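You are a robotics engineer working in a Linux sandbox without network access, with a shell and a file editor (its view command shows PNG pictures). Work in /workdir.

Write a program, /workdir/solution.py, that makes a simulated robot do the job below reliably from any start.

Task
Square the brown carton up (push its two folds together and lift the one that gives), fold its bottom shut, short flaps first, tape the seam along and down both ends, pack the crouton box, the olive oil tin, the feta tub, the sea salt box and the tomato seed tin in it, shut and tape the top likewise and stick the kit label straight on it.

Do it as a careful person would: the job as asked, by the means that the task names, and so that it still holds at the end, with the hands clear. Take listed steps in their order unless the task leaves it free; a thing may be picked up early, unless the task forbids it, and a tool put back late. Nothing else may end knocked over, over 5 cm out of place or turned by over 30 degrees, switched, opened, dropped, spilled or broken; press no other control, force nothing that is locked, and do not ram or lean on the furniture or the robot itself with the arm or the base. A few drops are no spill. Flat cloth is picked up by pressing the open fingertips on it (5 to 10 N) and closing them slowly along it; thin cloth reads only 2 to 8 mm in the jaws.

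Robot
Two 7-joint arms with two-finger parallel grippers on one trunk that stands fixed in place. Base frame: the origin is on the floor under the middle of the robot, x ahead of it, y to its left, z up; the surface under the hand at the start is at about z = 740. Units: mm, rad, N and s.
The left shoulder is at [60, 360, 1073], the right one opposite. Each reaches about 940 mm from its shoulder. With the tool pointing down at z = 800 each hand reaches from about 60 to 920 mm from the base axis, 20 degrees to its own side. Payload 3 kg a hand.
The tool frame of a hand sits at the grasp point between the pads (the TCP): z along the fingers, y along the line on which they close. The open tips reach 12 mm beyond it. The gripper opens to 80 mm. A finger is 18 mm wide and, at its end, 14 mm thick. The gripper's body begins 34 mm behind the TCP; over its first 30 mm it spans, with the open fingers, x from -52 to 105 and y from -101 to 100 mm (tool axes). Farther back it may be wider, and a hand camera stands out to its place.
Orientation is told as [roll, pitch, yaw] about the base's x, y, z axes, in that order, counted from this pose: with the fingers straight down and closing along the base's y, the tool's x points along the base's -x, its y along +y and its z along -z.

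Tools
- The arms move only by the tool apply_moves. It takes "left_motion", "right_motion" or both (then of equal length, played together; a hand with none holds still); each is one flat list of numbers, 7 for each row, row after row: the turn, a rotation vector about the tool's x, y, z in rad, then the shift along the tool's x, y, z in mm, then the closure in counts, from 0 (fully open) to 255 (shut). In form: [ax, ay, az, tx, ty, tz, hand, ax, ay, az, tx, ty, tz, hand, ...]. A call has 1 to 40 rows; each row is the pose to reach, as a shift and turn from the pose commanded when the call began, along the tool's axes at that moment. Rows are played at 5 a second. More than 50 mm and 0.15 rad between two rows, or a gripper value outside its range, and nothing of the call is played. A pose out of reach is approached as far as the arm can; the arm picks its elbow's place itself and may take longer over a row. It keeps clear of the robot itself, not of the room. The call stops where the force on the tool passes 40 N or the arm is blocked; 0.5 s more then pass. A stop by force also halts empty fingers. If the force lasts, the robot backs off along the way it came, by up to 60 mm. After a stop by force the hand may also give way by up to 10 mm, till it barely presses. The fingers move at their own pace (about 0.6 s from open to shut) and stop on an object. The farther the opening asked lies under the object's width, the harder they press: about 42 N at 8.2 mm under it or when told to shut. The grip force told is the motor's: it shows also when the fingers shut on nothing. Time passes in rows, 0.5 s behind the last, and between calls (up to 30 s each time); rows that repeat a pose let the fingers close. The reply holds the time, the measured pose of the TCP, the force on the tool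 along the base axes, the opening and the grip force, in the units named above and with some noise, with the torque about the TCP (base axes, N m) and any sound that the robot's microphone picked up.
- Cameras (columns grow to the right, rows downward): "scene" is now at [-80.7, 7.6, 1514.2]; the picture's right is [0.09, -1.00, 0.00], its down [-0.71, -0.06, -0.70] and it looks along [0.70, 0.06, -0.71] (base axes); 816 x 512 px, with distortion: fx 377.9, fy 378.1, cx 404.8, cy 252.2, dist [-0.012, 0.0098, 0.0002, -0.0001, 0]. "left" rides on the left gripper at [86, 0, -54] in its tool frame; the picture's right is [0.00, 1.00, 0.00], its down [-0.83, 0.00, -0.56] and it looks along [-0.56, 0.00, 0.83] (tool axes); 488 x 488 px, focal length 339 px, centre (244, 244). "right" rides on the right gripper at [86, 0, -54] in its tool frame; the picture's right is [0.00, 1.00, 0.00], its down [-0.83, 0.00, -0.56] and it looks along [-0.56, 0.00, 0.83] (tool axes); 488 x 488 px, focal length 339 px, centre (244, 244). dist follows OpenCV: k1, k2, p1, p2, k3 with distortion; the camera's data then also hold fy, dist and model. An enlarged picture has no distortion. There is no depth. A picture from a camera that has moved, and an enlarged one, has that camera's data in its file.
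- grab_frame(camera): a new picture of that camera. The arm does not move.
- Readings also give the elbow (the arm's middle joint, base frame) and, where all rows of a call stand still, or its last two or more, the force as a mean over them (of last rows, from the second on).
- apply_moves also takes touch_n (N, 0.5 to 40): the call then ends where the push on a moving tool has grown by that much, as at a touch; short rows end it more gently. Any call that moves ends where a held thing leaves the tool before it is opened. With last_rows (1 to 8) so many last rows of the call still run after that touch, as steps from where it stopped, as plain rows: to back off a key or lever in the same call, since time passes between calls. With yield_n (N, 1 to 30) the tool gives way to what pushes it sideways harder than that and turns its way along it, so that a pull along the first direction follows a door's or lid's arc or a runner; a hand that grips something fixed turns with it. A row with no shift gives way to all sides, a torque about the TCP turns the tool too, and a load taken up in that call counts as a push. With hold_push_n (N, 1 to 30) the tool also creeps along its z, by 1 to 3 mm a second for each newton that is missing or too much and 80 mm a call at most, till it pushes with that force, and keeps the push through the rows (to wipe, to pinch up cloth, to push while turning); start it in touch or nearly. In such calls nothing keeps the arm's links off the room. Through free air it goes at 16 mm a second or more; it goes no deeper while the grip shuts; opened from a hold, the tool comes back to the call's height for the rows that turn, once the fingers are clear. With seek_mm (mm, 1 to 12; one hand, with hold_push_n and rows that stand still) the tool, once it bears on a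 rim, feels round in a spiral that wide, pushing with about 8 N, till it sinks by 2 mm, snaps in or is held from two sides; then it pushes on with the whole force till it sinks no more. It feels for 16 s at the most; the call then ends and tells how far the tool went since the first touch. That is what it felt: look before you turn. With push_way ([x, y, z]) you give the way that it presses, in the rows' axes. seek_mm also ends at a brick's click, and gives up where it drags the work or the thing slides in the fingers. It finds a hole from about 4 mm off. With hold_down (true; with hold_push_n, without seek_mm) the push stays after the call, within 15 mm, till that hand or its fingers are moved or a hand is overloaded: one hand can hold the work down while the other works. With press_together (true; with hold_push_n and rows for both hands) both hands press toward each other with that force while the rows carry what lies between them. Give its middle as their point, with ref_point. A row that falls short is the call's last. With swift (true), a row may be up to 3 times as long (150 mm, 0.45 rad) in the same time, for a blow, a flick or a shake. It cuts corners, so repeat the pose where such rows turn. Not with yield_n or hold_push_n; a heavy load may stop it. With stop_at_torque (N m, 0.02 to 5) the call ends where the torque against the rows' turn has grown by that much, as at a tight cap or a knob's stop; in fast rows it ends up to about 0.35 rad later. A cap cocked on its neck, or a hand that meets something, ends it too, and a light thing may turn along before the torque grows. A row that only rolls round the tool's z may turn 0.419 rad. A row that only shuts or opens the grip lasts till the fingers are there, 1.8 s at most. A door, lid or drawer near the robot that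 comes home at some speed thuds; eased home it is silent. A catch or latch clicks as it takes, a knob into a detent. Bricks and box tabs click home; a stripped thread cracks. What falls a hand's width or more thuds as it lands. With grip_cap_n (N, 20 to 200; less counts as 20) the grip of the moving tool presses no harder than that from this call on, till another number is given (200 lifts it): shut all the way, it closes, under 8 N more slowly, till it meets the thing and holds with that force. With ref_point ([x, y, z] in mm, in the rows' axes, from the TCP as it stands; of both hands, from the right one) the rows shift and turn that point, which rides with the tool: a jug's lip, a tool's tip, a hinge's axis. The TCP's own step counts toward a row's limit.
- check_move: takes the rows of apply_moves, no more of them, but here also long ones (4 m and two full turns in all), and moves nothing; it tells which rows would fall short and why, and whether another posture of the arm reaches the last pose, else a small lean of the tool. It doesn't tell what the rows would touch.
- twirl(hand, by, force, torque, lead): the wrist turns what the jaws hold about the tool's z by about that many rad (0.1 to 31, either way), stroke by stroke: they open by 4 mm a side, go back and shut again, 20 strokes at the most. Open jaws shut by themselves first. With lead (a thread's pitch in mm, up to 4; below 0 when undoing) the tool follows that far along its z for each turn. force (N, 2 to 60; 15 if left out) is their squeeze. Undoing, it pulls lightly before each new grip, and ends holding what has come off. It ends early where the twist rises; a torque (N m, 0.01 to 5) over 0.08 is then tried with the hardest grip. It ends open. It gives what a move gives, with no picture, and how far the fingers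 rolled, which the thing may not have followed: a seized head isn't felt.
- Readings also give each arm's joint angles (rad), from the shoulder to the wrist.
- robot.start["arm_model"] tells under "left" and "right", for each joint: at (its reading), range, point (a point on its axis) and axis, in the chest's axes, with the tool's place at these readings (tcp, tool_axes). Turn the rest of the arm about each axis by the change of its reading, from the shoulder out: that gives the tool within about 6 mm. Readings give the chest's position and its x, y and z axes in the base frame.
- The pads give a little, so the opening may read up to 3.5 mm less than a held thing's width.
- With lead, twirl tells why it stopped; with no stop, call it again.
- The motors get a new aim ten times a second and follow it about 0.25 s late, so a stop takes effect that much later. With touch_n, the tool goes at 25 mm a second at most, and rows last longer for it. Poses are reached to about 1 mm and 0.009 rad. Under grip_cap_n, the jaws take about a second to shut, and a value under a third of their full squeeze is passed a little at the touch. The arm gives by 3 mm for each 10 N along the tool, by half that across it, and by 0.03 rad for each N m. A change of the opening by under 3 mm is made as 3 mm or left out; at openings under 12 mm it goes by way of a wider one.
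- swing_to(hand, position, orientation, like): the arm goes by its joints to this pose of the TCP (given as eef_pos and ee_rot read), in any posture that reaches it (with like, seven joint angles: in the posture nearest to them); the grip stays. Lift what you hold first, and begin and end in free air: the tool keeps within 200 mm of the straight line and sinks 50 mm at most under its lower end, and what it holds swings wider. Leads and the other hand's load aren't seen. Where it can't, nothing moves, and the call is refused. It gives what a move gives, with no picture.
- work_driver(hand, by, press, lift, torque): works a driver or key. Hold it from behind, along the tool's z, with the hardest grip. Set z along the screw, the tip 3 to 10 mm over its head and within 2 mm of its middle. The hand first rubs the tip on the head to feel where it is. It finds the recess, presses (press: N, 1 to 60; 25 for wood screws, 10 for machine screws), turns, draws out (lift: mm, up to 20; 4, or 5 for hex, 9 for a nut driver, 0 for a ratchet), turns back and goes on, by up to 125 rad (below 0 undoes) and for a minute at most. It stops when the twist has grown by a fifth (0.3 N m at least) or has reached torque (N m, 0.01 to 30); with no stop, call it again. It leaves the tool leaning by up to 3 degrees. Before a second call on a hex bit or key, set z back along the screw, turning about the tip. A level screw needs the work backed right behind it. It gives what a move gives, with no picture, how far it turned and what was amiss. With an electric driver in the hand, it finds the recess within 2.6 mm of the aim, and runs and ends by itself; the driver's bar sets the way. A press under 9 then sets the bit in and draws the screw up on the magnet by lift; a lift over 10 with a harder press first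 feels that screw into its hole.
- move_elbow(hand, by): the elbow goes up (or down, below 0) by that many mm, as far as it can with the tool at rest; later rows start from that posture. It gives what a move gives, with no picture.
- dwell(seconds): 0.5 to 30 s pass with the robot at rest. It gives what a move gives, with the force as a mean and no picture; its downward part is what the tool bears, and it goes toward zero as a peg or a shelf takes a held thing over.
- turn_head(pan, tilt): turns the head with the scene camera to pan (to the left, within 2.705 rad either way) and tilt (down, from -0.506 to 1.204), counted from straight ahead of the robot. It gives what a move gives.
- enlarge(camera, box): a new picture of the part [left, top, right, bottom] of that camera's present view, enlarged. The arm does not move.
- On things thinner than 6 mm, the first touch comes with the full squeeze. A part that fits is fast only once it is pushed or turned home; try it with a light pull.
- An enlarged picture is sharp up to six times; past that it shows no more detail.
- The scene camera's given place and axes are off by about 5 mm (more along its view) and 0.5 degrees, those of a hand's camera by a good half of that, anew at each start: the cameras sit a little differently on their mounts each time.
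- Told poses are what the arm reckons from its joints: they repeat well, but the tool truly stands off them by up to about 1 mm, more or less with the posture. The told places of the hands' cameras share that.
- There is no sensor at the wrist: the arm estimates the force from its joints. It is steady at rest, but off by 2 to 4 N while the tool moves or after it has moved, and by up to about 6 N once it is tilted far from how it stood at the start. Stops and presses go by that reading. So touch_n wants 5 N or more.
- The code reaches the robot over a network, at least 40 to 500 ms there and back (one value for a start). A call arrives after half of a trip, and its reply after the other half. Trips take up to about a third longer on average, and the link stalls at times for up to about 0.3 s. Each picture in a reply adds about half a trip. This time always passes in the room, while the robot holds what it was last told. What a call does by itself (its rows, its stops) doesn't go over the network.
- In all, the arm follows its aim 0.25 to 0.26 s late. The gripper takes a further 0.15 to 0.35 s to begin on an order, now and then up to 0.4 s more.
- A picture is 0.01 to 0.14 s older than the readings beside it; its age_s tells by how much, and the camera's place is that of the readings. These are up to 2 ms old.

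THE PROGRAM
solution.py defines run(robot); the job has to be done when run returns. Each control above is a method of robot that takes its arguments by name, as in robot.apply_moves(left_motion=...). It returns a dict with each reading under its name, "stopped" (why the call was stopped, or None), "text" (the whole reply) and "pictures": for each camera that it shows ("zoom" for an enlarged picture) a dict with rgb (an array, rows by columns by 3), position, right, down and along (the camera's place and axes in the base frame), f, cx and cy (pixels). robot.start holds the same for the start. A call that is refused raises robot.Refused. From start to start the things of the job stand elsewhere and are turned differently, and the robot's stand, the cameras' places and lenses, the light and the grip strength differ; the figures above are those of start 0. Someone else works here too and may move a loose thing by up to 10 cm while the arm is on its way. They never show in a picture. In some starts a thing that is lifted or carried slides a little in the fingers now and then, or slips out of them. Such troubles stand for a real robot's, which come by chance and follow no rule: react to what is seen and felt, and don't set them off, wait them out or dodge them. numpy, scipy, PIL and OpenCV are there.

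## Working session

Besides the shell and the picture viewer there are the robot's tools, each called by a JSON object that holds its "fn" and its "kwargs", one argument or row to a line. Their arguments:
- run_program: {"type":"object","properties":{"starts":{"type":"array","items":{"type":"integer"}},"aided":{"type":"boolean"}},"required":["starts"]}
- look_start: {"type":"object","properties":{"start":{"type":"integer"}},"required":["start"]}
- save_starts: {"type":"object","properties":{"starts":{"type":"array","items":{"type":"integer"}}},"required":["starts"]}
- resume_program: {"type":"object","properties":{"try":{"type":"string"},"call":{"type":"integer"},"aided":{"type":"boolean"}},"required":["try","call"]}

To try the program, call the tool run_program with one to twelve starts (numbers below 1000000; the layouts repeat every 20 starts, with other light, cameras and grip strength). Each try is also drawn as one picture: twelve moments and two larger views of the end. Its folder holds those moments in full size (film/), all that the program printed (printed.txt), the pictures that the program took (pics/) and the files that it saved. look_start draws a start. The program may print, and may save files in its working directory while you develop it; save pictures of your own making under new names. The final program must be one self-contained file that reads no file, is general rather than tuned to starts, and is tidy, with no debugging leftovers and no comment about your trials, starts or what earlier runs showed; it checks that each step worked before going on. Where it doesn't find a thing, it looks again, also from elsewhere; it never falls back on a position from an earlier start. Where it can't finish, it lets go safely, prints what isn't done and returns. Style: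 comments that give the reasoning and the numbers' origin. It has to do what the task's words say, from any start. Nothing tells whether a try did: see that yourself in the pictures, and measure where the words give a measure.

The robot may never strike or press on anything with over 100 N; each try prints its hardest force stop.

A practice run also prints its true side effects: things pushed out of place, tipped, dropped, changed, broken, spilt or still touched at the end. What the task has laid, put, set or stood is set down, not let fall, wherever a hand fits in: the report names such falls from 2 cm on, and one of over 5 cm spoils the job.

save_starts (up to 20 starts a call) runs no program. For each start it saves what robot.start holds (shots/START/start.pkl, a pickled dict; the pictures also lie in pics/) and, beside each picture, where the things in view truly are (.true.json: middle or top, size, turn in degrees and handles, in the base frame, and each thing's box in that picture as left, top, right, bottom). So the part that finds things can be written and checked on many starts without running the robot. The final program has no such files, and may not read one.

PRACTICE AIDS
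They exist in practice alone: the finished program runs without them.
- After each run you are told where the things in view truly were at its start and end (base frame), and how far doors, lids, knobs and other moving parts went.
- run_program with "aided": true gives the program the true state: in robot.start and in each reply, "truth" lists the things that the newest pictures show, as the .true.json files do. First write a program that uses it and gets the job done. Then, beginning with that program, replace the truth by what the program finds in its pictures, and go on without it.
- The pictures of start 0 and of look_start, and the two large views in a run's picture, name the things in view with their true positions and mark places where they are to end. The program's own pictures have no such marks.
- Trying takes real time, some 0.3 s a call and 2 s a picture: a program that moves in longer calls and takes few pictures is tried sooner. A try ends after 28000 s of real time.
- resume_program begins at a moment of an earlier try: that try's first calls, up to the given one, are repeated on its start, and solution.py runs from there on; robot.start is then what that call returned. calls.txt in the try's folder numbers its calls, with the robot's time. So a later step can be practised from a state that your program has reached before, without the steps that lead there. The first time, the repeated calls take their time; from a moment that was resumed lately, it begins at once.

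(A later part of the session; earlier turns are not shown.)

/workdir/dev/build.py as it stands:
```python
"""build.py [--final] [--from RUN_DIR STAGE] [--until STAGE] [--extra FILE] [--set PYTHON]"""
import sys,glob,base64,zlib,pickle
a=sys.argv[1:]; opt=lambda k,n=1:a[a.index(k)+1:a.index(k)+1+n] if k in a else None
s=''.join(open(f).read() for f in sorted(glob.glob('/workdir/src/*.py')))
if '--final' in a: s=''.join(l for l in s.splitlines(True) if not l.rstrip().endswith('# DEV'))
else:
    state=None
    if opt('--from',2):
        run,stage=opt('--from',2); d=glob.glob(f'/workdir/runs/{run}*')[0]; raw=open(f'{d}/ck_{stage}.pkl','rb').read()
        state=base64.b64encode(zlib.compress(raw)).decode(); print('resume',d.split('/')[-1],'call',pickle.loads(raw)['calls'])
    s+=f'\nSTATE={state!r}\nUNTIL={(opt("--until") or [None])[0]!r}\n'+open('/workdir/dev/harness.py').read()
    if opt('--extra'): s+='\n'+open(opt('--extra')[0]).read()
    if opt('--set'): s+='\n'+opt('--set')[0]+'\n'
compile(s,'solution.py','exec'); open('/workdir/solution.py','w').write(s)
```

View /workdir/runs/113_start124/film.png

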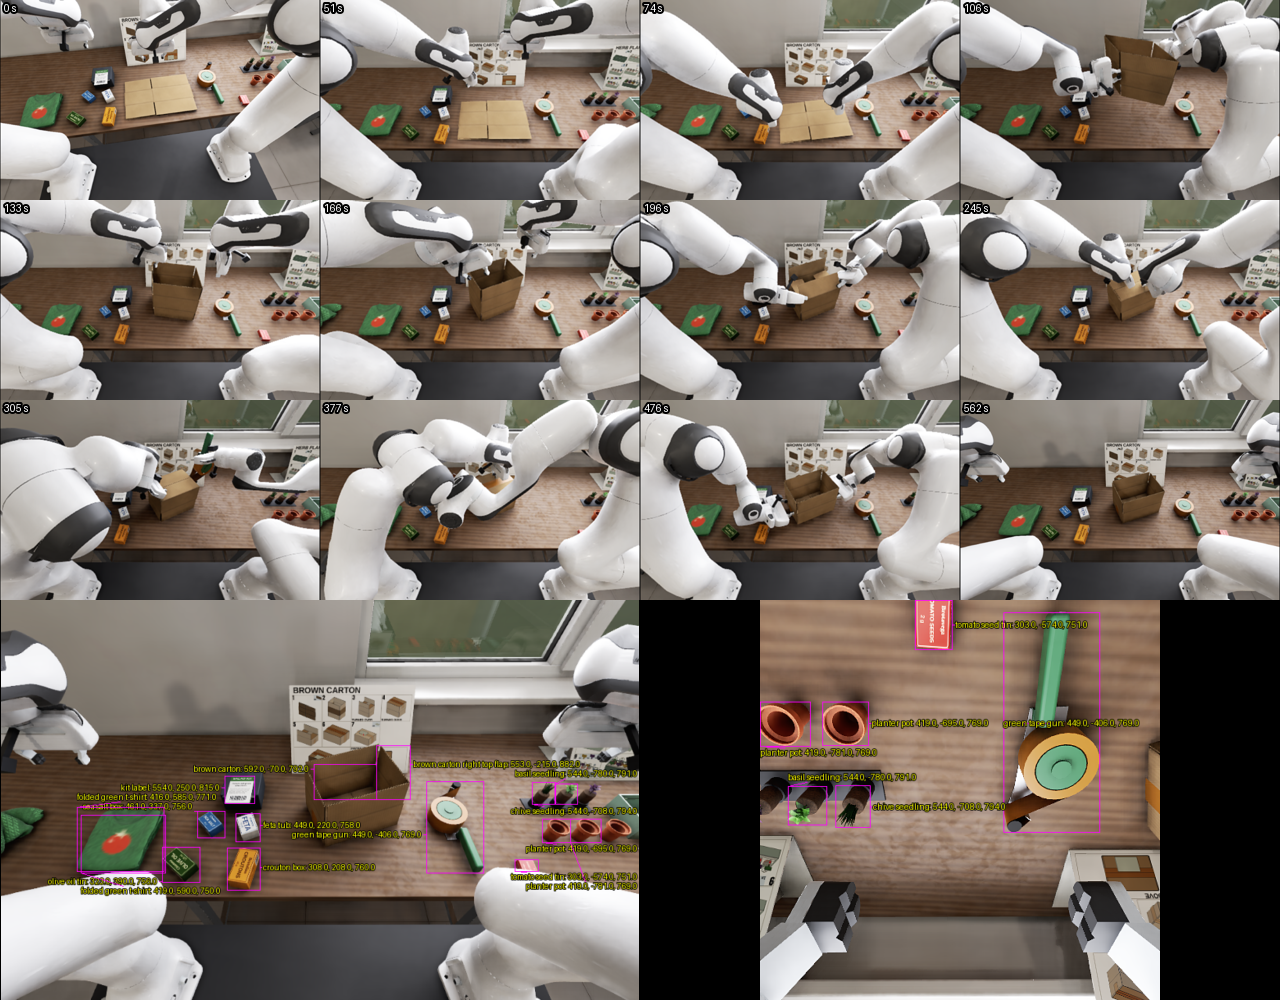

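View /workdir/runs/113_start128/film.png

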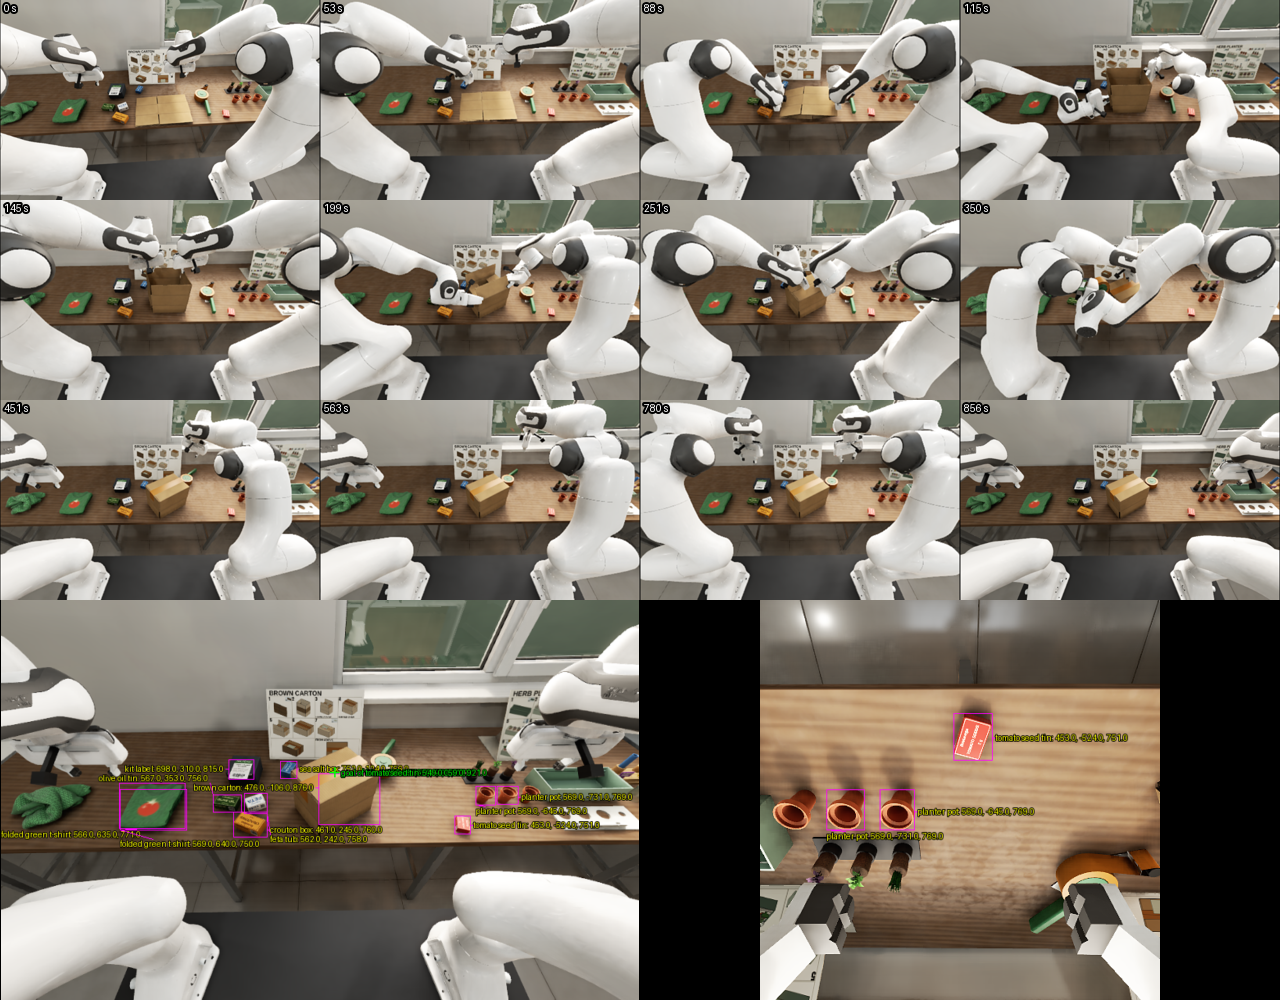

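```bash
cd /workdir; ls runs/113_start128 runs/113_start128/film; cat src/70_pack.py src/55_goods.py
```

```text
runs/113_start128:
calls.txt
film
film.png
pics
printed.txt
solution.py

runs/113_start128/film:
00_0s.png
01_53s.png
02_88s.png
03_115s.png
04_145s.png
05_199s.png
06_251s.png
07_350s.png
08_451s.png
09_563s.png
10_780s.png
11_856s.png


# ---------------------------------------------------------------------------------------------
# Turning the carton upright and packing it

def turn_upright(job):
    arms, c = job.arms, job.carton
    if not c.bottom_up:
        return
    job.look_round()
    height, before, landing, packing = job.room.for_turning(np.r_[c.xy, c.yaw])
    note('turn', height, *[f'[{_f(c.place)}] {c.cost:.0f} {c.hinder or ""}' for c in (before, landing, packing)])  # DEV
    clear_for(job, before, landing, packing)
    goal = Carton(landing.place[:2], landing.place[2], False, -c.skew)

    def grip(gap, up=0):
        return wall_grip(np.r_[c.xy, height + up], c.yaw, 0, gap)

    job.go(**pair([grip(18, 130)] + turn_over(c, goal, height)))
    if job.see_carton(HANDS) > 7:
        job.look_at_carton(job.carton)
        raise Stopped('the carton has been moved')
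    job.carton = c
    arms.move(25, **pair([grip(18, 35)]))
    arms.move(**pair([grip(12), grip(6)]))
    free = {h: arms.force(h) for h in HANDS}  # DEV
    arms.move(CREEP, **pair([grip(-3.3)]))
    note('wall grip', [_f((arms.force(h) - free[h]) @ c.frame) for h in HANDS])  # DEV
    *way, stood = turn_over(c, goal, height)
    job.aloft = True
    arms.move(18, **pair(way + [[shifted(s, 35 * Z) for s in stood]]))
    job.carton, job.work_place = goal, packing.place
    arms.move(**pair([[shifted(s, 8 * Z) for s in stood]]))
    arms.move(CREEP, **pair([stood]))
    job.aloft = False
    apart = {h: SIDE[h] * goal.frame @ Y for h in HANDS}
    arms.nudge(6, **{h: 18 * apart[h] for h in HANDS})
    arms.nudge(25, **{h: 130 * Z + 20 * apart[h] for h in HANDS})


FLOOR = TABLE + 2 * CARD  # on the short flaps; between them the floor is one layer lower
RIM = TABLE + 98  # the underside of the short flaps when they are shut


def see_packed(job, name, hand):
    """Look down into the carton for one of the goods, and note where it lies in it."""
    job.packed.pop(name, None)
    looks = [job.carton.inside(y, CARRY_LEVEL, 80) for y in (-35, 35)]  # two pictures tell how high it lies
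    job.go(**{hand: looks})
    views = [job.eyes.hand(hand)]
    job.arms.move(25, **{hand: looks[1:]})
    job.see_carton([hand])
    c, views = job.carton, views + job.views[:1]
    walls = [standing(np.multiply(out, (SHORT / 2 + 60, LONG / 2 + 60)), 0, (*(420 - 300 * np.abs(out)), 185))
             for out in ((1, 0), (-1, 0), (0, 1), (0, -1))]  # thick, to shut out all that lies round the carton
    others = [c.box(b) for b in walls + list(job.packed.values())]
    box = find_good(name, views, near(c.xy, 150), others, FLOOR - 2)
    if box:
        job.packed[name] = Box((box.centre - np.r_[c.xy, 0]) @ c.frame, c.frame.T @ box.axes, 2 * box.half)
    t = _P.truth[name]; note('packed', name, name in job.packed and _f([*job.packed[name].centre, job.packed[name].yaw(), 2 * job.packed[name].half[2]]), 'true', _f((np.array(t['centre']) - c.origin * (1, 1, 0)) @ c.frame), round(t['yaw'] - c.yaw), t['tilt'])  # DEV
    return name in job.packed


def push_to_end(job, hand, end, box):
    """The hand is too long to reach the ends; but jaws that open behind a thing push it there."""
    arms, c = job.arms, job.carton
    width, over = 2 * box.half[1], top_of(box) + 20
    arms.move(20, **{hand: [c.inside(0, over + 20, arms.aim[hand][2])]})
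    arms.jaws(cap=200, **{hand: 0})
    arms.move(**{hand: [c.inside(-end * 26, over, 0, -end * 10)]})
    if arms.move(touch=9, **{hand: [c.inside(-end * 26, LOWEST, 0, -end * 10)]}):
        # There is no room behind it, so the fingertips draw it along by its top.
        arms.move(6, **{hand: [shifted(arms.aim[hand], c.frame @ (0, end * y, -2)) for y in (0, 35)]})
    else:
        last = end * (LONG / 2 - 4 - width - 54)  # a finger's outer face is 54 from the middle of the open jaws
        spreading = [c.inside(last * u, LOWEST, 80 * u) for u in np.linspace(0, 1, 12)]
        arms.move(6, **{hand: [c.inside(0, LOWEST, 0)] + spreading})
        arms.move(6, **{hand: [c.inside(0, LOWEST + 5, 60)]})


def lower_in(job, hand, end):
    """Set the thing down in the middle, on what lies there, or a little toward an end. Returns its block."""
    arms, held = job.arms, job.grip[hand]
    floor = max([FLOOR - CARD * (end == 0)] + [top_of(b) for b in job.packed.values()
                                              if b.distance(np.array([26, end * 20, b.centre[2]])) < 12])
    level = max(LOWEST, floor + held.centre[2] + held.half[2])
    c = job.come_to_carton(lambda c: {hand: c.reaching_in(level, end)})
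    arms.move(25, **{hand: [c.inside(0, TABLE + 180, 0)]})
    # Its fingers may have let the thing slide down, so the hand feels for the floor.
    if not arms.move(touch=9, **{hand: [c.inside(0, level + 24, 0), c.inside(end * 20, level + 10, 0, end * 9)]}):
        arms.move(CREEP, touch=7, **{hand: [c.inside(end * 20, level, 0, end * 9)]})
    note('lowered', 'level %.1f' % level, _f(arms.pose(hand)[0], 1), _f(arms.force(hand) @ c.frame), _f(arms.joints(hand), 1))  # DEV
    if arms.pose(hand)[0][2] > level + 19:
        raise Stopped('something is in the way in the carton')
    job.let_go(hand, 2 * held.half[1] + 12)
    return standing((26, end * 28), 0, 2 * held.half, floor)


def put_in(job, name, end):
    """Pack one of the goods, unless it is there already, and see that it lies where it should."""
    def settle(box):
        if end:
            push_to_end(job, hand, end, box)
        arms.move(20, **{hand: [job.carton.inside(0, z, arms.aim[hand][2]) for z in (top_of(box) + 30, CARRY_LEVEL)]})
        if not see_packed(job, name, hand):
            raise Stopped(f'the {name} is not in the carton')

    arms, hand = job.arms, hand_for(job.seen[name])
    job.stand_by(*[h for h in HANDS if h != hand and abs(arms.aim[h][0][1]) < 400])
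    lost = name not in job.room.things and name not in job.held.values()
    if not (lost and see_packed(job, name, hand)):
        hand = pick(job, name)
        settle(lower_in(job, hand, end))
    for _ in range(3 * abs(end)):
        if (end * job.packed[name].corners()[:, 1]).min() < 50:  # the open jaws will need that room in the middle
            job.go(**{hand: job.carton.reaching_in(LOWEST, end)})
            settle(job.packed[name])
    if top_of(job.packed[name]) > RIM:
        raise Unfinished(f'the {name} stands too high in the carton')


def pack(job):
    """The two long things go to the ends; the other three are stacked between them, 90 mm high."""
    for name, end in zip(GOODS, (1, -1, 0, 0, 0)):
        if name not in job.packed:
            job.attempt(put_in, name, end)
    job.look_at_carton(job.carton)


# ---------------------------------------------------------------------------------------------
# Handling the goods

GENTLE = 20  # the lightest grip there is; the goods are light cartons and tubs


def drag(arms, force, **paths):
    """Press on a thing with the fingertips and draw it along: they hold better than the table does."""
    arms.move(25, **{h: [shifted(p[0], 14 * Z)] for h, p in paths.items()})
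    arms.move(CREEP, **{h: [shifted(p[0], 4 * Z)] for h, p in paths.items()})
    if arms.press(force, 16, **{h: -Z for h in paths}):
        arms.move(**{h: [shifted(s, arms.aim[h][0] - p[0][0]) for s in p] for h, p in paths.items()})
    arms.nudge(**{h: 12 * Z for h in paths})
    arms.nudge(FAST, **{h: 90 * Z for h in paths})


def hand_for(box):
    return 'left' if box.centre[1] > -60 else 'right'


def easiest(hand, options, blocks):
    """Of several paths, the one with most room for the hand and most freedom for the arm."""
    def worth(path):
        freedom = margin(blocks, **{hand: [shifted(path[0], 70 * Z)] + path})
        return min(gap_to(blocks, *path), 14) + np.interp(freedom, (-1, 0, 0.4), (-150, 0, 10))

    return max(options, key=worth)


def draw_out(job, name):
    """Slide one of the goods to where the hand has room to grasp it. If it is hemmed in, a neighbour goes first."""
    def slid(*without):
        """Where it would go without these things, and whether it could be grasped there."""
        goal = job.round_about(name, *without).for_good(box, hand, job.clutter, sliding=True)
        return goal, graspable(goal, job.blocks(name, *without))

    box, hand = job.seen[name], hand_for(job.seen[name])
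    goal, helps = slid()
    if not helps:
        others = GOODS.keys() & job.room.things.keys() - {name}
        for other in sorted(others, key=lambda n: norm(job.seen[n].centre - box.centre)):
            if graspable(job.seen[other], job.blocks(other)) and slid(other)[1]:
                return job.attempt(set_aside, other, skin(standing(box.centre, 0, (260, 260, 1))))
    by, blocks = goal.centre - box.centre, job.blocks(name)
    for lean in (0, -12):  # the fingertips lie flat on it if there is room for that
        presses = [(box.at((0, 0, box.half[2] + 12)), rz(yaw) @ ry(lean) @ DOWN, 12) for yaw in range(-180, 180, 15)]
        path = easiest(hand, [[p, shifted(p, by)] for p in presses], blocks)
        if gap_to(blocks, *path) > 7 and margin(blocks, **{hand: [shifted(path[0], 70 * Z)] + path}) > 0.1:
            break
    job.go(**{hand: [shifted(path[0], 70 * Z)] + path})
    if job.look(name, [hand]) < 12:
        box = job.seen[name]
        drag(job.arms, 6, **{hand: [shifted(p, box.at((0, 0, box.half[2] + 12)) - path[0][0]) for p in path]})
        job.put(name, Box(box.centre + by, box.axes, 2 * box.half))


def tipping(box, step):
    """A grasp that leans one way, and the steps that tip the block the other way, well past its balance."""
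    edge = box.centre - box.half[2] * Z - box.half[0] * step[1][:, 0]
    step = step[0], step[1] @ ry(-22), step[2]
    return [step] + [placed(shifted(step, -edge, 0), edge, rotmat(np.radians(a) * step[1][:, 1]))
                     for a in range(11, 56, 11)]


def pick(job, name):
    """Take one of the goods from the table; tells with which hand. The grip is its block in the tool's axes."""
    arms = job.arms
    for hand, held in job.held.items():
        if held == name:
            return hand
    for _ in range(8):
        if name not in job.room.things:
            job.find_again(name)
        hand = hand_for(job.seen[name])

        def grasps():
            """What has fallen on its side or end is laid flat, unless it fits into the carton as it is."""
            box = job.seen[name]
            return [tipping(box, step) if box.half[2] > box.half[0] else [step]
                    for step in (grasp(box, 0), grasp(box, 180))]

        path = easiest(hand, grasps(), job.blocks(name))
        if gap_to(job.blocks(name), path[0]) < 7:
            draw_out(job, name)
            continue
        job.go(**{hand: [shifted(path[0], 70 * Z)] + path})
        arms.jaws(rest=0, cap=200, **{hand: path[0][2]})
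        if job.look(name, [hand]) > 25:
            continue
        box, (step, *tips) = job.seen[name], min(grasps(), key=lambda g: distance(g[0], path[0])[1])
        if gap_to(job.blocks(name), step) < 4:
            continue
        arms.move(25, **{hand: [shifted(step, 45 * Z), shifted(step, 24 * Z)]})
        if not arms.move(touch=10, **{hand: [step]}):
            arms.jaws(cap=GENTLE, **{hand: 0})
            if tips:
                arms.move(6, **{hand: tips})
                job.remove(name)
            elif abs(arms.opening(hand) + 1.5 - 2 * box.half[1]) < 5:
                p, r = arms.pose(hand)
                job.hold(hand, name, Box((box.centre - p) @ r * (1, 0, 1), r.T @ box.axes, 2 * box.half),
                         [(0, 0, 14, norm(box.half))])
                arms.move(**{hand: [shifted(step, 20 * Z, 0)]})
                arms.lift(TABLE + 170, hand)
                return hand
            arms.jaws(**{hand: step[2]})
        arms.nudge(25, **{hand: 70 * Z})
    raise Unfinished(f'cannot pick up the {name}')


def set_aside(job, name, *avoid):
    """Put one of the goods down where it is out of the way of the work, and of further points to avoid."""
    arms = job.arms
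    hand = pick(job, name)
    box = job.round_about().for_good(job.seen[name], hand, job.clutter, [*job.zones, *avoid])
    step = easiest(hand, [[grasp(box, turned)] for turned in (0, 180)], job.blocks())[0]
    job.go(**{hand: [shifted(step, 70 * Z, 0), step]})
    arms.move(25, **{hand: [shifted(step, 15 * Z, 0)]})
    arms.move(CREEP, touch=8, **{hand: [shifted(step, 0, 0)]})
    job.let_go(hand, step[2])
    arms.nudge(25, **{hand: 70 * Z})
    job.put(name, box)


def clear_for(job, *choices):
    job.zones = [choice.zone for choice in choices]
    for name in GOODS:
        if any(name in choice.hinder for choice in choices):
            job.attempt(set_aside, name)
```

```bash
cd /workdir && tail -32 runs/113_start124/calls.txt | cut -c1-200; ls runs/113_start124/pics | tail -5; grep -n "left the tool\|thud\|stopp" runs/113_start128/calls.txt | head; sed -n 225,300p runs/113_start128/calls.txt | cut -c1-160
```

```text
304 510.4 s apply_moves
305 512.0 s apply_moves
306 514.2 s apply_moves
307 516.6 s apply_moves
308 518.0 s apply_moves
309 519.8 s apply_moves
310 521.2 s apply_moves
311 523.1 s swing_to
312 525.1 s swing_to
313 526.1 s apply_moves
314 527.7 s swing_to
315 529.9 s swing_to
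316 531.7 s swing_to
317 534.7 s swing_to
318 536.2 s apply_moves
319 536.3 s grab_frame
320 536.4 s grab_frame
321 536.5 s enlarge
322 539.2 s swing_to
323 541.0 s swing_to
324 542.8 s apply_moves
325 545.0 s dwell
326 547.5 s apply_moves
327 548.5 s apply_moves
328 550.7 s dwell
329 552.9 s dwell
330 555.0 s dwell
331 557.2 s dwell
332 559.0 s swing_to
333 559.9 s apply_moves
334 560.7 s swing_to
335 561.7 s apply_moves
359_left.png
360_right.json
360_right.png
361_zoom.json
361_zoom.png
225 377.4 s apply_moves
226 378.6 s apply_moves
227 380.6 s apply_moves
228 382.4 s apply_moves
229 384.2 s swing_to
230 386.1 s swing_to
231 387.6 s apply_moves
232 392.0 s apply_moves
233 393.8 s swing_to
234 395.9 s dwell
235 397.7 s apply_moves
236 398.6 s swing_to
237 399.6 s apply_moves
238 402.2 s swing_to
239 404.2 s swing_to
240 406.0 s swing_to
241 407.6 s apply_moves
242 408.4 s swing_to
243 409.4 s apply_moves
244 410.2 s swing_to
245 411.2 s apply_moves
246 411.4 s enlarge
247 411.6 s enlarge
248 411.8 s enlarge
249 411.9 s grab_frame
250 412.1 s grab_frame
251 421.1 s swing_to
252 422.1 s apply_moves
253 422.3 s enlarge
254 424.5 s swing_to
255 426.8 s swing_to
256 427.8 s apply_moves
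257 428.0 s grab_frame
258 429.6 s swing_to
259 431.1 s swing_to
260 432.1 s apply_moves
261 432.2 s grab_frame
262 433.9 s swing_to
263 435.4 s swing_to
264 436.4 s apply_moves
265 436.6 s grab_frame
266 438.1 s swing_to
267 439.6 s swing_to
268 440.7 s apply_moves
269 440.8 s grab_frame
270 450.8 s swing_to
271 452.7 s swing_to
272 454.5 s swing_to
273 455.6 s apply_moves
274 457.2 s apply_moves
275 458.8 s apply_moves
276 459.8 s apply_moves
277 460.8 s apply_moves
278 464.0 s apply_moves
279 465.2 s apply_moves
280 466.5 s apply_moves
281 467.9 s apply_moves
282 468.7 s swing_to
283 469.7 s apply_moves
284 471.3 s swing_to
285 472.9 s swing_to
286 474.4 s apply_moves
287 475.2 s swing_to
288 476.2 s apply_moves
289 477.0 s swing_to
290 478.0 s apply_moves
291 478.2 s enlarge
292 478.4 s enlarge
293 478.5 s enlarge
294 478.8 s grab_frame
295 478.9 s grab_frame
296 488.1 s swing_to
297 489.2 s apply_moves
298 489.3 s enlarge
299 491.4 s swing_to
300 493.3 s swing_to
```

{"fn": "run_program", "kwargs": {
  "starts": [124],
  "aided": false
}}

```text
start 124: the program ran to its end; ended at 561 s after 342 calls; force stops 0; side effects: none; picture: runs/114_start124/film.png
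truly, at the start (base frame, mm): brown carton middle [419.0, 5.0, 742.0], turned -90.0 degrees; crouton box middle [308.0, 208.0, 760.0], turned 171.0 degrees; brown carton inside top [374.0, 5.0, 828.0], turned -90.0 degrees; olive oil tin middle [323.0, 390.0, 756.0], turned 52.0 degrees; feta tub middle [449.0, 220.0, 758.0], turned -157.0 degrees; sea salt box middle [461.0, 337.0, 756.0], turned -136.0 degrees; tomato seed tin middle [303.0, -574.0, 751.0], turned -4.0 degrees; kit label middle [554.0, 250.0, 815.0], turned -90.0 degrees; brown carton front top flap middle [513.0, 5.0, 742.0], turned to 0.0 degrees (shut 90.0, open 0.0); brown carton back top flap middle [513.0, -165.0, 752.0], turned to 0.0 degrees (shut 90.0, open 0.0); brown carton left top flap middle [509.0, 40.0, 749.0], turned to 0.0 degrees (shut 90.0, open 0.0); brown carton back wall middle [419.0, -165.0, 752.0], turned to 178.0 degrees (shut 90.0, open 0.0); label feeder middle [580.0, 250.0, 777.0], turned -90.0 degrees; brown carton left wall middle [419.0, 40.0, 749.0], turned to 2.0 degrees (shut 90.0, open 0.0); brown carton front bottom flap middle [325.0, 5.0, 742.0], turned to 0.0 degrees (shut 90.0, open 0.0); brown carton back bottom flap middle [325.0, -165.0, 752.0], turned to 0.0 degrees (shut 90.0, open 0.0)
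truly, at the end (base frame, mm): brown carton middle [592.0, -70.0, 792.0], turned -70.0 degrees; crouton box middle [308.0, 208.0, 760.0], turned 171.0 degrees; olive oil tin middle [323.0, 390.0, 756.0], turned 52.0 degrees; feta tub middle [449.0, 220.0, 758.0], turned -157.0 degrees; sea salt box middle [461.0, 337.0, 756.0], turned -136.0 degrees; tomato seed tin middle [303.0, -574.0, 751.0], turned -4.0 degrees; kit label middle [554.0, 250.0, 815.0], turned -90.0 degrees; folded green t-shirt middle [416.0, 585.0, 771.0], turned -89.0 degrees; folded green t-shirt middle [419.0, 590.0, 750.0], turned -91.0 degrees; planter pot middle [419.0, -695.0, 769.0], turned -90.0 degrees; green tape gun middle [447.0, -406.0, 769.0], turned 2.0 degrees; chive seedling middle [544.0, -708.0, 794.0], turned -90.0 degrees; planter pot middle [419.0, -781.0, 769.0], turned -90.0 degrees; basil seedling middle [544.0, -780.0, 791.0], turned -90.0 degrees; brown carton right top flap middle [552.0, -214.0, 882.0], turned to -0.3 degrees (shut 90.0, open 0.0)
truly, parts that move: brown carton front top flap turns from 90 (shut) to 0 (open) degrees: 0 at the start, -1.4 to 0.9 on the way, 0.2 at the end; brown carton back top flap turns from 90 (shut) to 0 (open) degrees: 0 at the start, 0 to 1.4 on the way, 0.9 at the end; brown carton left top flap turns from 90 (shut) to 0 (open) degrees: 0 at the start, -0.2 to 0.2 on the way, 0.1 at the end; brown carton back wall turns from 90 (shut) to 0 (open) degrees: 178 at the start, 45 to 178 on the way, 90.1 at the end; brown carton left wall turns from 90 (shut) to 0 (open) degrees: 2 at the start, 2 to 135 on the way, 89.9 at the end; brown carton front bottom flap turns from 90 (shut) to 0 (open) degrees: 0 at the start, -0.2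 to 90.3 on the way, 90.1 at the end; brown carton back bottom flap turns from 90 (shut) to 0 (open) degrees: 0 at the start, 0 to 90.3 on the way, 90.2 at the end; brown carton right wall turns from 90 (shut) to 0 (open) degrees: 2 at the start, 2 to 135 on the way, 89.9 at the end
Not done (no posture of the left arm fits): packing, folding the top, taping the top, sticking on the label
```

```bash
cd /workdir && ./py dev/build.py && cat dev/harness.py | head -120; cat dev/ck.py
```

```text
# ======== dev harness ========
import pickle as _pk, zlib as _z, base64 as _b64, sys as _sys, types as _ty, io as _io, traceback as _tb, time as _tm
class _Proxy:
    def __init__(s, robot, calls):
        s._r, s.calls, s.start, s.Refused, s.truth, s.refused = robot, calls, robot.start, robot.Refused, {}, 0
        s.note(robot.start); s.log = open('log.txt', 'w')
    def note(s, r):
        T = r.get('truth') or []
        if isinstance(T, dict): T = T.get('things', T)
        s.new = {t['name']: t for t in T}; s.truth.update(s.new)
    was = {}
    def changes(s, r):
        out = ''
        for n, t in s.new.items():
            if n not in (*GOODS, 'brown carton', 'green tape gun', 'kit label'): continue
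            p, where, a = np.array(t['centre']), 'at', np.array([t['yaw'], t['tilt']], float)
            for h in HANDS:
                if h + '_eef_pos' in r and r[h + '_finger_force'] > 5 and n != 'brown carton' and len(_J.arms.load[h]) and norm(p - r[h + '_eef_pos']) < (70 if n in ('green tape gun', 'kit label') else 40):
                    R = Rotation.from_euler('xyz', r[h + '_ee_rot']).as_matrix() @ DOWN
                    p, where = (p - r[h + '_eef_pos']) @ R, 'IN' + h[0]
                    if n == 'green tape gun': p = np.r_[p, (np.array(t['handles'][0]) - r[h + '_eef_pos']) @ R]
            if where == 'at' and 'left_eef_pos' not in r and s.was.get(n, ('at',))[0] != 'at': continue
            o = s.was.get(n)
            if o is None or o[0] != where or norm(o[1] - p) > (3.5 if where == 'at' else 2.8) or (where == 'at' and np.abs(wrap(a - o[2])).max() > 2.5):
                out += f" [{n.split()[-2]} {where} {_f(p)} y{a[0]:.0f} t{a[1]:.0f}" + (f" d{norm(o[1] - p):.0f}" if o and o[0] == where else '') + ']'; s.was[n] = where, p, a
        return out
    def __getattr__(s, name):
        f = getattr(s._r, name)
        def g(**kw):
            try: r = f(**kw)
            except s.Refused as e:
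                s.refused += 1; s.calls += REFUSED_COUNTS; print('refused', name, str(e)[:100], file=s.log); raise
            s.calls += 1; s.note(r)
            fr = _sys._getframe(1); chain = []
            while fr and fr.f_code.co_name != 'run': chain.append(fr.f_code.co_name); fr = fr.f_back
            t = f"{s.calls} {'<'.join(c for c in chain if c[0] != '<')} "
            if 'left_eef_pos' in r and name != 'grab_frame':
                t += f"t{r['time']} " + ' '.join(f"{h[0]}:{_f(r[h+'_eef_pos'])} F {_f(r[h+'_ft_force'])} o{r[h+'_opening']:.0f}" for h in HANDS)
            t += ' '.join(' ' + l for l in r.get('text', '').split('\n') if l.startswith('heard') or 'fall short' in l) + (' STOP ' + r['stopped'][:110] if r.get('stopped') else '')
            print(t + s.changes(r), file=s.log, flush=True)
            return r
        return g
REFUSED_COUNTS = 0
MID = 0
def prepare(job): pass
def _f(v, d=0): return ' '.join(f'%.{d}f' % x for x in v)
def true_carton():
    T = _P.truth; t = T.get('brown carton')
    if not t: return ''
    a = {''.join(w[0] for w in n.split()[2:]): round(v['now']) for n, v in T.items() if 'now' in v and abs(v['now']) > 0.5}
    return f"TRUE C {_f(t['centre'])} y{t['yaw']:.0f} t{t['tilt']} " + ' '.join(f'{k}={v}' for k, v in sorted(a.items()))
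def true_gun():
    t = _P.truth['green tape gun']; o, G = gun_at(_J.arms.pose('right'), _J.grip['right'])
    note('gun off', _f((np.array(t['centre']) - o) @ G - (-141.5, 49.5, 0), 1), '| handle', _f((np.array(t['handles'][0]) - o) @ G - (-234, 32.7, 0), 1), 'green tape gun' in _P.new)
def snap(name): pass
def note(*a):
    if not QUIET or str(a[0]).startswith('FAILED'): print(*a)
    print('#', *a, file=_P.log, flush=True)
QUIET = True
def film(name, P, r=200):
    c = _J.eyes.wide; u = c.project(np.array(P, float)); k = r * c.f / norm(np.array(P) - c.eye)
    p = _P.enlarge(camera='scene', box=[int(v) for v in np.r_[np.clip(u - k * np.array([1.6, 1]), 0, c.size), np.clip(u + k * np.array([1.6, 1]), 0, c.size)]])
    cv2.imwrite(f'f{_P.calls:04d}_{name}.png', p['pictures']['zoom']['rgb'][..., ::-1])
_mod = _ty.ModuleType('sol'); _sys.modules['sol'] = _mod
for _n, _c in list(globals().items()):
    if isinstance(_c, type) and _c.__module__ == __name__: _c.__module__ = 'sol'; setattr(_mod, _n, _c)
class _Pickler(_pk.Pickler):
    def persistent_id(s, o):
        if isinstance(o, _Proxy): return 'robot'
        if isinstance(o, dict) and 'pictures' in o: return 'reading'
        if isinstance(o, np.ndarray) and o.size > 100000: return 'none'
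class _Unpickler(_pk.Unpickler):
    def persistent_load(s, k): return {'robot': _P, 'reading': _P.start, 'none': None}[k]
_VIEWS = open('views.pk', 'wb'); _view = Eyes.view; _STAGE = ['']
def _saving(self, picture, camera):
    v = _view(self, picture, camera)
    _pk.dump(dict(rgb=cv2.imencode('.png', v.rgb[..., ::-1])[1], f=v.f, cx=v.centre[0], cy=v.centre[1], position=v.told[0], right=v.told[1][:, 0], down=v.told[1][:, 1], along=v.told[1][:, 2], tag=camera,
                       screen=cv2.imencode('.png', v.screen.astype(np.uint8))[1], call=_P.calls, stage=_STAGE[0], truth=dict(_P.truth), new=list(_P.new), poses={h: (*self.arms.pose(h), self.arms.opening(h)) for h in HANDS},
                       carton=_J.carton and dict(_J.carton.__dict__)), _VIEWS); _VIEWS.flush()
    return v
Eyes.view = _saving
def run(robot):
    global _P, _J
    _t0 = _tm.time()
    st = _pk.loads(_z.decompress(_b64.b64decode(STATE))) if STATE else None
    _P = _Proxy(robot, st['calls'] if st else 0)
    _J = job = _Unpickler(_io.BytesIO(st['job'])).load() if st else Job(_P)
    names = 'survey square_up stand_square shut_bottom tape_bottom turn_upright stand_again pack shut_top tape_top stick_label'.split()
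    if st: _P.truth = {**st['truth'], **_P.truth}; job.__dict__ = {**Job(_P).__dict__, **job.__dict__}
    if MID:
        _P.calls = MID; job.arms = job.eyes.arms = Arms(_P)
        job.arms.aim = {h: (*job.arms.pose(h), round(job.arms.opening(h))) for h in HANDS}
        prepare(job)
    try:
        for i, (stage, _) in enumerate(STAGES):
            if st and i < names.index(st['stage']): continue
            _STAGE[0] = names[i]
            f = _io.BytesIO(); _Pickler(f).dump(job)
            _pk.dump(dict(calls=_P.calls, stage=names[i], job=f.getvalue(), truth=_P.truth), open(f'ck_{names[i]}.pkl', 'wb'))
            if names[i] == UNTIL: break
            print('#####', names[i], file=_P.log, flush=True)
            job.attempt(globals()[stage.__name__])
        else: print('ALL DONE')
    except Exception as e:
        note('FAILED in', _STAGE[0], 'call', _P.calls, repr(e)[:300], [f'{f.name}:{f.lineno}' for f in _tb.extract_tb(e.__traceback__)[1:]])
        try: film('fail', [550, -30, 850], 330)
        except Exception: pass
    finally:
        _pk.dump(dict(mounts=job.eyes.mounts, tints=job.eyes.tints), open('views.pkl', 'wb'))
        print('calls', _P.calls, 'refused', _P.refused, 't', job.arms.reading['time'], 'wall %.0f' % (_tm.time() - _t0))
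import sys,types,pickle,io,glob
from v0 import *
def job_of(G,run,stage):
    m=types.ModuleType('sol'); m.__dict__.update(G); sys.modules['sol']=m
    st=pickle.load(open(f'/workdir/runs/{run}/ck_{stage}.pkl','rb'))
    class U(pickle.Unpickler):
        def persistent_load(s,k): return None
    G.update(note=print,_f=lambda v,d=0:' '.join(f'%.{d}f'%x for x in v))
    return U(io.BytesIO(st['job'])).load(),st['truth']
```

{"fn": "run_program", "kwargs": {
  "starts": [124,128],
  "aided": true
}}

```text
start 124: the program ran to its end; ended at 555 s after 329 calls; force stops 0; side effects: none; picture: runs/115_start124/film.png
truly, at the start (base frame, mm): brown carton middle [419.0, 5.0, 742.0], turned -90.0 degrees; crouton box middle [308.0, 208.0, 760.0], turned 171.0 degrees; brown carton inside top [374.0, 5.0, 828.0], turned -90.0 degrees; olive oil tin middle [323.0, 390.0, 756.0], turned 52.0 degrees; feta tub middle [449.0, 220.0, 758.0], turned -157.0 degrees; sea salt box middle [461.0, 337.0, 756.0], turned -136.0 degrees; tomato seed tin middle [303.0, -574.0, 751.0], turned -4.0 degrees; kit label middle [554.0, 250.0, 815.0], turned -90.0 degrees; brown carton front top flap middle [513.0, 5.0, 742.0], turned to 0.0 degrees (shut 90.0, open 0.0); brown carton back top flap middle [513.0, -165.0, 752.0], turned to 0.0 degrees (shut 90.0, open 0.0); brown carton left top flap middle [509.0, 40.0, 749.0], turned to 0.0 degrees (shut 90.0, open 0.0); brown carton back wall middle [419.0, -165.0, 752.0], turned to 178.0 degrees (shut 90.0, open 0.0); label feeder middle [580.0, 250.0, 777.0], turned -90.0 degrees; brown carton left wall middle [419.0, 40.0, 749.0], turned to 2.0 degrees (shut 90.0, open 0.0); brown carton front bottom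 flap middle [325.0, 5.0, 742.0], turned to 0.0 degrees (shut 90.0, open 0.0); brown carton back bottom flap middle [325.0, -165.0, 752.0], turned to 0.0 degrees (shut 90.0, open 0.0)
truly, at the end (base frame, mm): brown carton middle [590.0, -73.0, 792.0], turned -69.0 degrees; crouton box middle [308.0, 208.0, 760.0], turned 171.0 degrees; olive oil tin middle [323.0, 390.0, 756.0], turned 52.0 degrees; feta tub middle [449.0, 220.0, 758.0], turned -157.0 degrees; sea salt box middle [461.0, 337.0, 756.0], turned -136.0 degrees; tomato seed tin middle [303.0, -574.0, 751.0], turned -4.0 degrees; kit label middle [554.0, 250.0, 815.0], turned -90.0 degrees; brown carton left top flap middle [464.0, 12.0, 882.0], turned to 0.1 degrees (shut 90.0, open 0.0); brown carton front top flap middle [590.0, -73.0, 886.0], turned to 0.2 degrees (shut 90.0, open 0.0); brown carton back top flap middle [427.0, -130.0, 886.0], turned to 0.6 degrees (shut 90.0, open 0.0); brown carton left wall middle [464.0, 12.0, 792.0], turned to 91.7 degrees (shut 90.0, open 0.0); brown carton left bottom flap middle [478.0, -29.0, 746.0], turned to 89.9 degrees (shut 90.0, open 0.0); brown carton back wall middle [426.0, -131.0, 792.0], turned to 88.3 degrees (shut 90.0, open 0.0); planter pot middle [419.0, -695.0, 769.0], turned -90.0 degrees; brown carton right top flap middle [552.0, -215.0, 882.0], turned to -0.0 degrees (shut 90.0, open 0.0); label feeder middle [580.0, 250.0, 777.0], turned -90.0 degrees
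truly, parts that move: brown carton front top flap turns from 90 (shut) to 0 (open) degrees: 0 at the start, -1.9 to 1.3 on the way, 0.2 at the end; brown carton back top flap turns from 90 (shut) to 0 (open) degrees: 0 at the start, 0 to 0.8 on the way, 0.6 at the end; brown carton left top flap turns from 90 (shut) to 0 (open) degrees: 0 at the start, 0 to 0.1 on the way, 0.1 at the end; brown carton back wall turns from 90 (shut) to 0 (open) degrees: 178 at the start, 45 to 178 on the way, 88.3 at the end; brown carton left wall turns from 90 (shut) to 0 (open) degrees: 2 at the start, 2 to 135 on the way, 91.7 at the end; brown carton front bottom flap turns from 90 (shut) to 0 (open) degrees: 0 at the start, -0.1 to 90.3 on the way, 90.2 at the end; brown carton back bottom flap turns from 90 (shut) to 0 (open) degrees: 0 at the start, 0 to 90.3 on the way, 90.2 at the end; brown carton right wall turns from 90 (shut) to 0 (open) degrees: 2 at the start, 2 to 135 on the way, 91.7 at the end
FAILED in pack call 327 Unfinished('no posture of the left arm fits') ['attempt:1886', 'pack:2855', 'attempt:1890']
calls 328 refused 1 t 554.8 wall 541

start 128: the program ran to its end; ended at 480 s after 265 calls; force stops 0; side effects: none; picture: runs/115_start128/film.png
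truly, at the start (base frame, mm): brown carton middle [529.0, 24.0, 742.0], turned -89.0 degrees; crouton box middle [461.0, 245.0, 760.0], turned 66.0 degrees; brown carton inside top [485.0, 23.0, 828.0], turned -89.0 degrees; olive oil tin middle [567.0, 353.0, 756.0], turned -102.0 degrees; feta tub middle [562.0, 242.0, 758.0], turned 115.0 degrees; sea salt box middle [752.0, 124.0, 756.0], turned -23.0 degrees; tomato seed tin middle [453.0, -524.0, 751.0], turned 164.0 degrees; kit label middle [698.0, 310.0, 815.0], turned -94.0 degrees; brown carton back top flap middle [627.0, -144.0, 752.0], turned to 0.0 degrees (shut 90.0, open 0.0); brown carton back wall middle [533.0, -146.0, 752.0], turned to 178.0 degrees (shut 90.0, open 0.0); brown carton back bottom flap middle [439.0, -148.0, 752.0], turned to 0.0 degrees (shut 90.0, open 0.0); green tape gun middle [592.0, -391.0, 769.0], turned -7.0 degrees; brown carton front top flap middle [623.0, 26.0, 742.0], turned to 0.0 degrees (shut 90.0, open 0.0); label feeder middle [724.0, 308.0, 777.0], turned -94.0 degrees; brown carton left top flap middle [619.0, 61.0, 749.0], turned to 0.0 degrees (shut 90.0, open 0.0); brown carton left wall middle [529.0, 59.0, 749.0], turned to 2.0 degrees (shut 90.0, open 0.0)
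truly, at the end (base frame, mm): brown carton middle [477.0, -103.0, 876.0], turned -57.0 degrees; crouton box middle [461.0, 245.0, 760.0], turned 66.0 degrees; olive oil tin middle [567.0, 353.0, 756.0], turned -102.0 degrees; feta tub middle [562.0, 242.0, 758.0], turned 115.0 degrees; sea salt box middle [752.0, 124.0, 756.0], turned -23.0 degrees; tomato seed tin middle [453.0, -524.0, 751.0], turned 164.0 degrees; kit label middle [698.0, 310.0, 815.0], turned -94.0 degrees; brown carton front bottom flap middle [506.0, -85.0, 954.0], turned to 50.9 degrees (shut 90.0, open 0.0); brown carton left wall middle [485.0, 46.0, 876.0], turned to 90.1 degrees (shut 90.0, open 0.0); brown carton left bottom flap middle [508.0, 10.0, 925.0], turned to 87.2 degrees (shut 90.0, open 0.0); brown carton right bottom flap middle [593.0, -123.0, 925.0], turned to 87.5 degrees (shut 90.0, open 0.0); brown carton front top flap middle [477.0, -104.0, 783.0], turned to -0.6 degrees (shut 90.0, open 0.0); brown carton right wall middle [616.0, -159.0, 876.0], turned to 90.1 degrees (shut 90.0, open 0.0); brown carton left top flap middle [485.0, 46.0, 787.0], turned to 0.0 degrees (shut 90.0, open 0.0); brown carton back bottom flap middle [597.0, -26.0, 957.0], turned to 46.5 degrees (shut 90.0, open 0.0); brown carton right top flap middle [616.0, -159.0, 787.0], turned to -0.0 degrees (shut 90.0, open 0.0)
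truly, parts that move: brown carton back top flap turns from 90 (shut) to 0 (open) degrees: 0 at the start, 0 to 2.2 on the way, 2.2 at the end; brown carton back wall turns from 90 (shut) to 0 (open) degrees: 178 at the start, 45 to 178 on the way, 89.9 at the end; brown carton back bottom flap turns from 90 (shut) to 0 (open) degrees: 0 at the start, 0 to 90.3 on the way, 46.5 at the end; brown carton front top flap turns from 90 (shut) to 0 (open) degrees: 0 at the start, -1.5 to 0.5 on the way, -0.6 at the end; brown carton left top flap turns from 90 (shut) to 0 (open) degrees: 0 at the start, 0 to 0 on the way, 0 at the end; brown carton left wall turns from 90 (shut) to 0 (open) degrees: 2 at the start, 2 to 135 on the way, 90.1 at the end; brown carton right bottom flap turns from 90 (shut) to 0 (open) degrees: -0 at the start, -0 to 100.7 on the way, 87.5 at the end; brown carton right wall turns from 90 (shut) to 0 (open) degrees: 2 at the start, 2 to 135 on the way, 90.1 at the end
FAILED in tape_bottom call 264 Unfinished('cannot find the tape gun') ['attempt:1886', 'tape:2723', 'attempt:1886', 'lay_tape:2641', 'take_gun:2569', 'find_again:1937', 'find_lost_gun:2393']
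calls 265 refused 0 t 471.8 wall 526
```

```bash
cd /workdir && sed -n '/##### turn_upright/,$p' runs/115_start124/log.txt | grep -v "^[0-9]* \(swing\|move<travel\|hand<\|scene<\)" | tail -22 | cut -c1-260; echo; sed -n '/##### tape_bottom/,$p' runs/115_start128/log.txt | grep "^# \|STOP\|thud\|\[tape" | cut -c1-230
```

```text
303 move<jaws<carry_square<stand_square<attempt t516.0 l:437 51 968 F -1 -2 -1 o48 r:542 -170 968 F 1 0 0 o48
304 move<carry_square<stand_square<attempt t517.6 l:437 50 907 F -0 -1 0 o48 r:542 -169 908 F 1 -1 0 o48
305 move<jaws<carry_square<stand_square<attempt t519.8 l:437 50 907 F -1 -0 0 o3 r:542 -169 908 F 1 -1 0 o3
306 move<carry_square<stand_square<attempt t522.2 l:468 13 916 F -3 -2 -2 o4 r:553 -215 917 F 3 3 -1 o4 [brown at 593 -73 801 y-70 t90 d54]
307 move<carry_square<stand_square<attempt t523.6 l:468 14 907 F -4 -3 -0 o3 r:552 -215 908 F 3 2 0 o4 [brown at 593 -73 793 y-70 t90 d8]
308 move<jaws<carry_square<stand_square<attempt t525.4 l:469 14 907 F 0 -0 -1 o39 r:552 -215 908 F 1 1 1 o40
309 move<nudge<carry_square<stand_square<attempt t526.7 l:468 14 967 F -1 -2 0 o39 r:551 -214 968 F 0 0 -1 o40
# carton 508 -102 21.2 -1.9 1 1 0 0 False q0.65 TRUE C 590 -73 792 y-69 t90 bbf=90 btf=1 bw=88 fbf=90 lbf=90 lw=92 rbf=90 rw=92
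##### pack
# AGAIN put_in no posture of the left arm fits ['put_in:2841', 'pick:2122', 'go:1905', 'travel:530']
322 withdraw<attempt<pack<attempt t544.7 l:446 79 1004 F -1 -0 -1 o79 r:380 -540 1100 F 0 0 -1 o80
323 move<ease<withdraw<attempt<pack<attempt t547.3 l:445 79 1054 F -1 -2 0 o79 r:380 -540 1100 F 1 0 -1 o80
324 move<ease<withdraw<attempt<pack<attempt t548.3 l:445 78 1077 F 0 -2 -1 o79 r:380 -540 1100 F 1 0 -1 o80
# AGAIN put_in no posture of the left arm fits ['put_in:2841', 'pick:2122', 'go:1905', 'travel:530']
325 withdraw<attempt<pack<attempt t550.4 l:445 78 1077 F 0 -2 -1 o79 r:380 -540 1100 F 1 0 -1 o80
# AGAIN put_in no posture of the left arm fits ['put_in:2841', 'pick:2122', 'go:1905', 'travel:530']
326 withdraw<attempt<pack<attempt t552.6 l:445 78 1077 F 0 -2 -1 o79 r:380 -540 1100 F 1 0 -1 o80
# AGAIN put_in no posture of the left arm fits ['put_in:2841', 'pick:2122', 'go:1905', 'travel:530']
327 withdraw<attempt<pack<attempt t554.8 l:445 78 1076 F 0 -2 -1 o79 r:380 -540 1100 F 1 0 -1 o80
# AGAIN put_in no posture of the left arm fits ['put_in:2841', 'pick:2122', 'go:1905', 'travel:530']
# FAILED in pack call 327 Unfinished('no posture of the left arm fits') ['attempt:1886', 'pack:2855', 'attempt:1890']
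328 film 

# gun 593 -392 769 0 0 -7 true [592.0, -391.0, 769.0] -7.0 0
162 move<nudge<grasp_gun<take_gun<lay_tape<attempt<tape<attempt t281.5 l:454 103 1087 F -1 0 -0 o80 r:558 -406 804 F -2 0 -3 o22 [tape INr 27 -18 19 -58 -0 -21 y-6 t0]
166 swing<travel<go<come_to_carton<lay_tape<attempt<tape<attempt t289.5 l:454 103 1088 F 0 -0 0 o80 r:684 -392 1030 F -2 2 2 o0 STOP stopped (right hand): the held thing left the tool; the commanded pose is now the measured one
# AGAIN lay_tape (right hand): the held thing left the tool ['lay_tape:2642', 'come_to_carton:2006', 'go:1905', 'travel:541', '<genexpr>:541', 'swing:517']
# glimpse 908 -515 772 0.35
# glimpse 899 -365 793 0.32
# glimpse 942 -526 782 0.51
# glimpse 896 -344 790 0.50
# glimpse 939 -534 788 0.47
# glimpse 1046 -313 778 0.46
# FAILED in tape_bottom call 264 Unfinished('cannot find the tape gun') ['attempt:1886', 'tape:2723', 'attempt:1886', 'lay_tape:2641', 'take_gun:2569', 'find_again:1937', 'find_lost_gun:2393']
```

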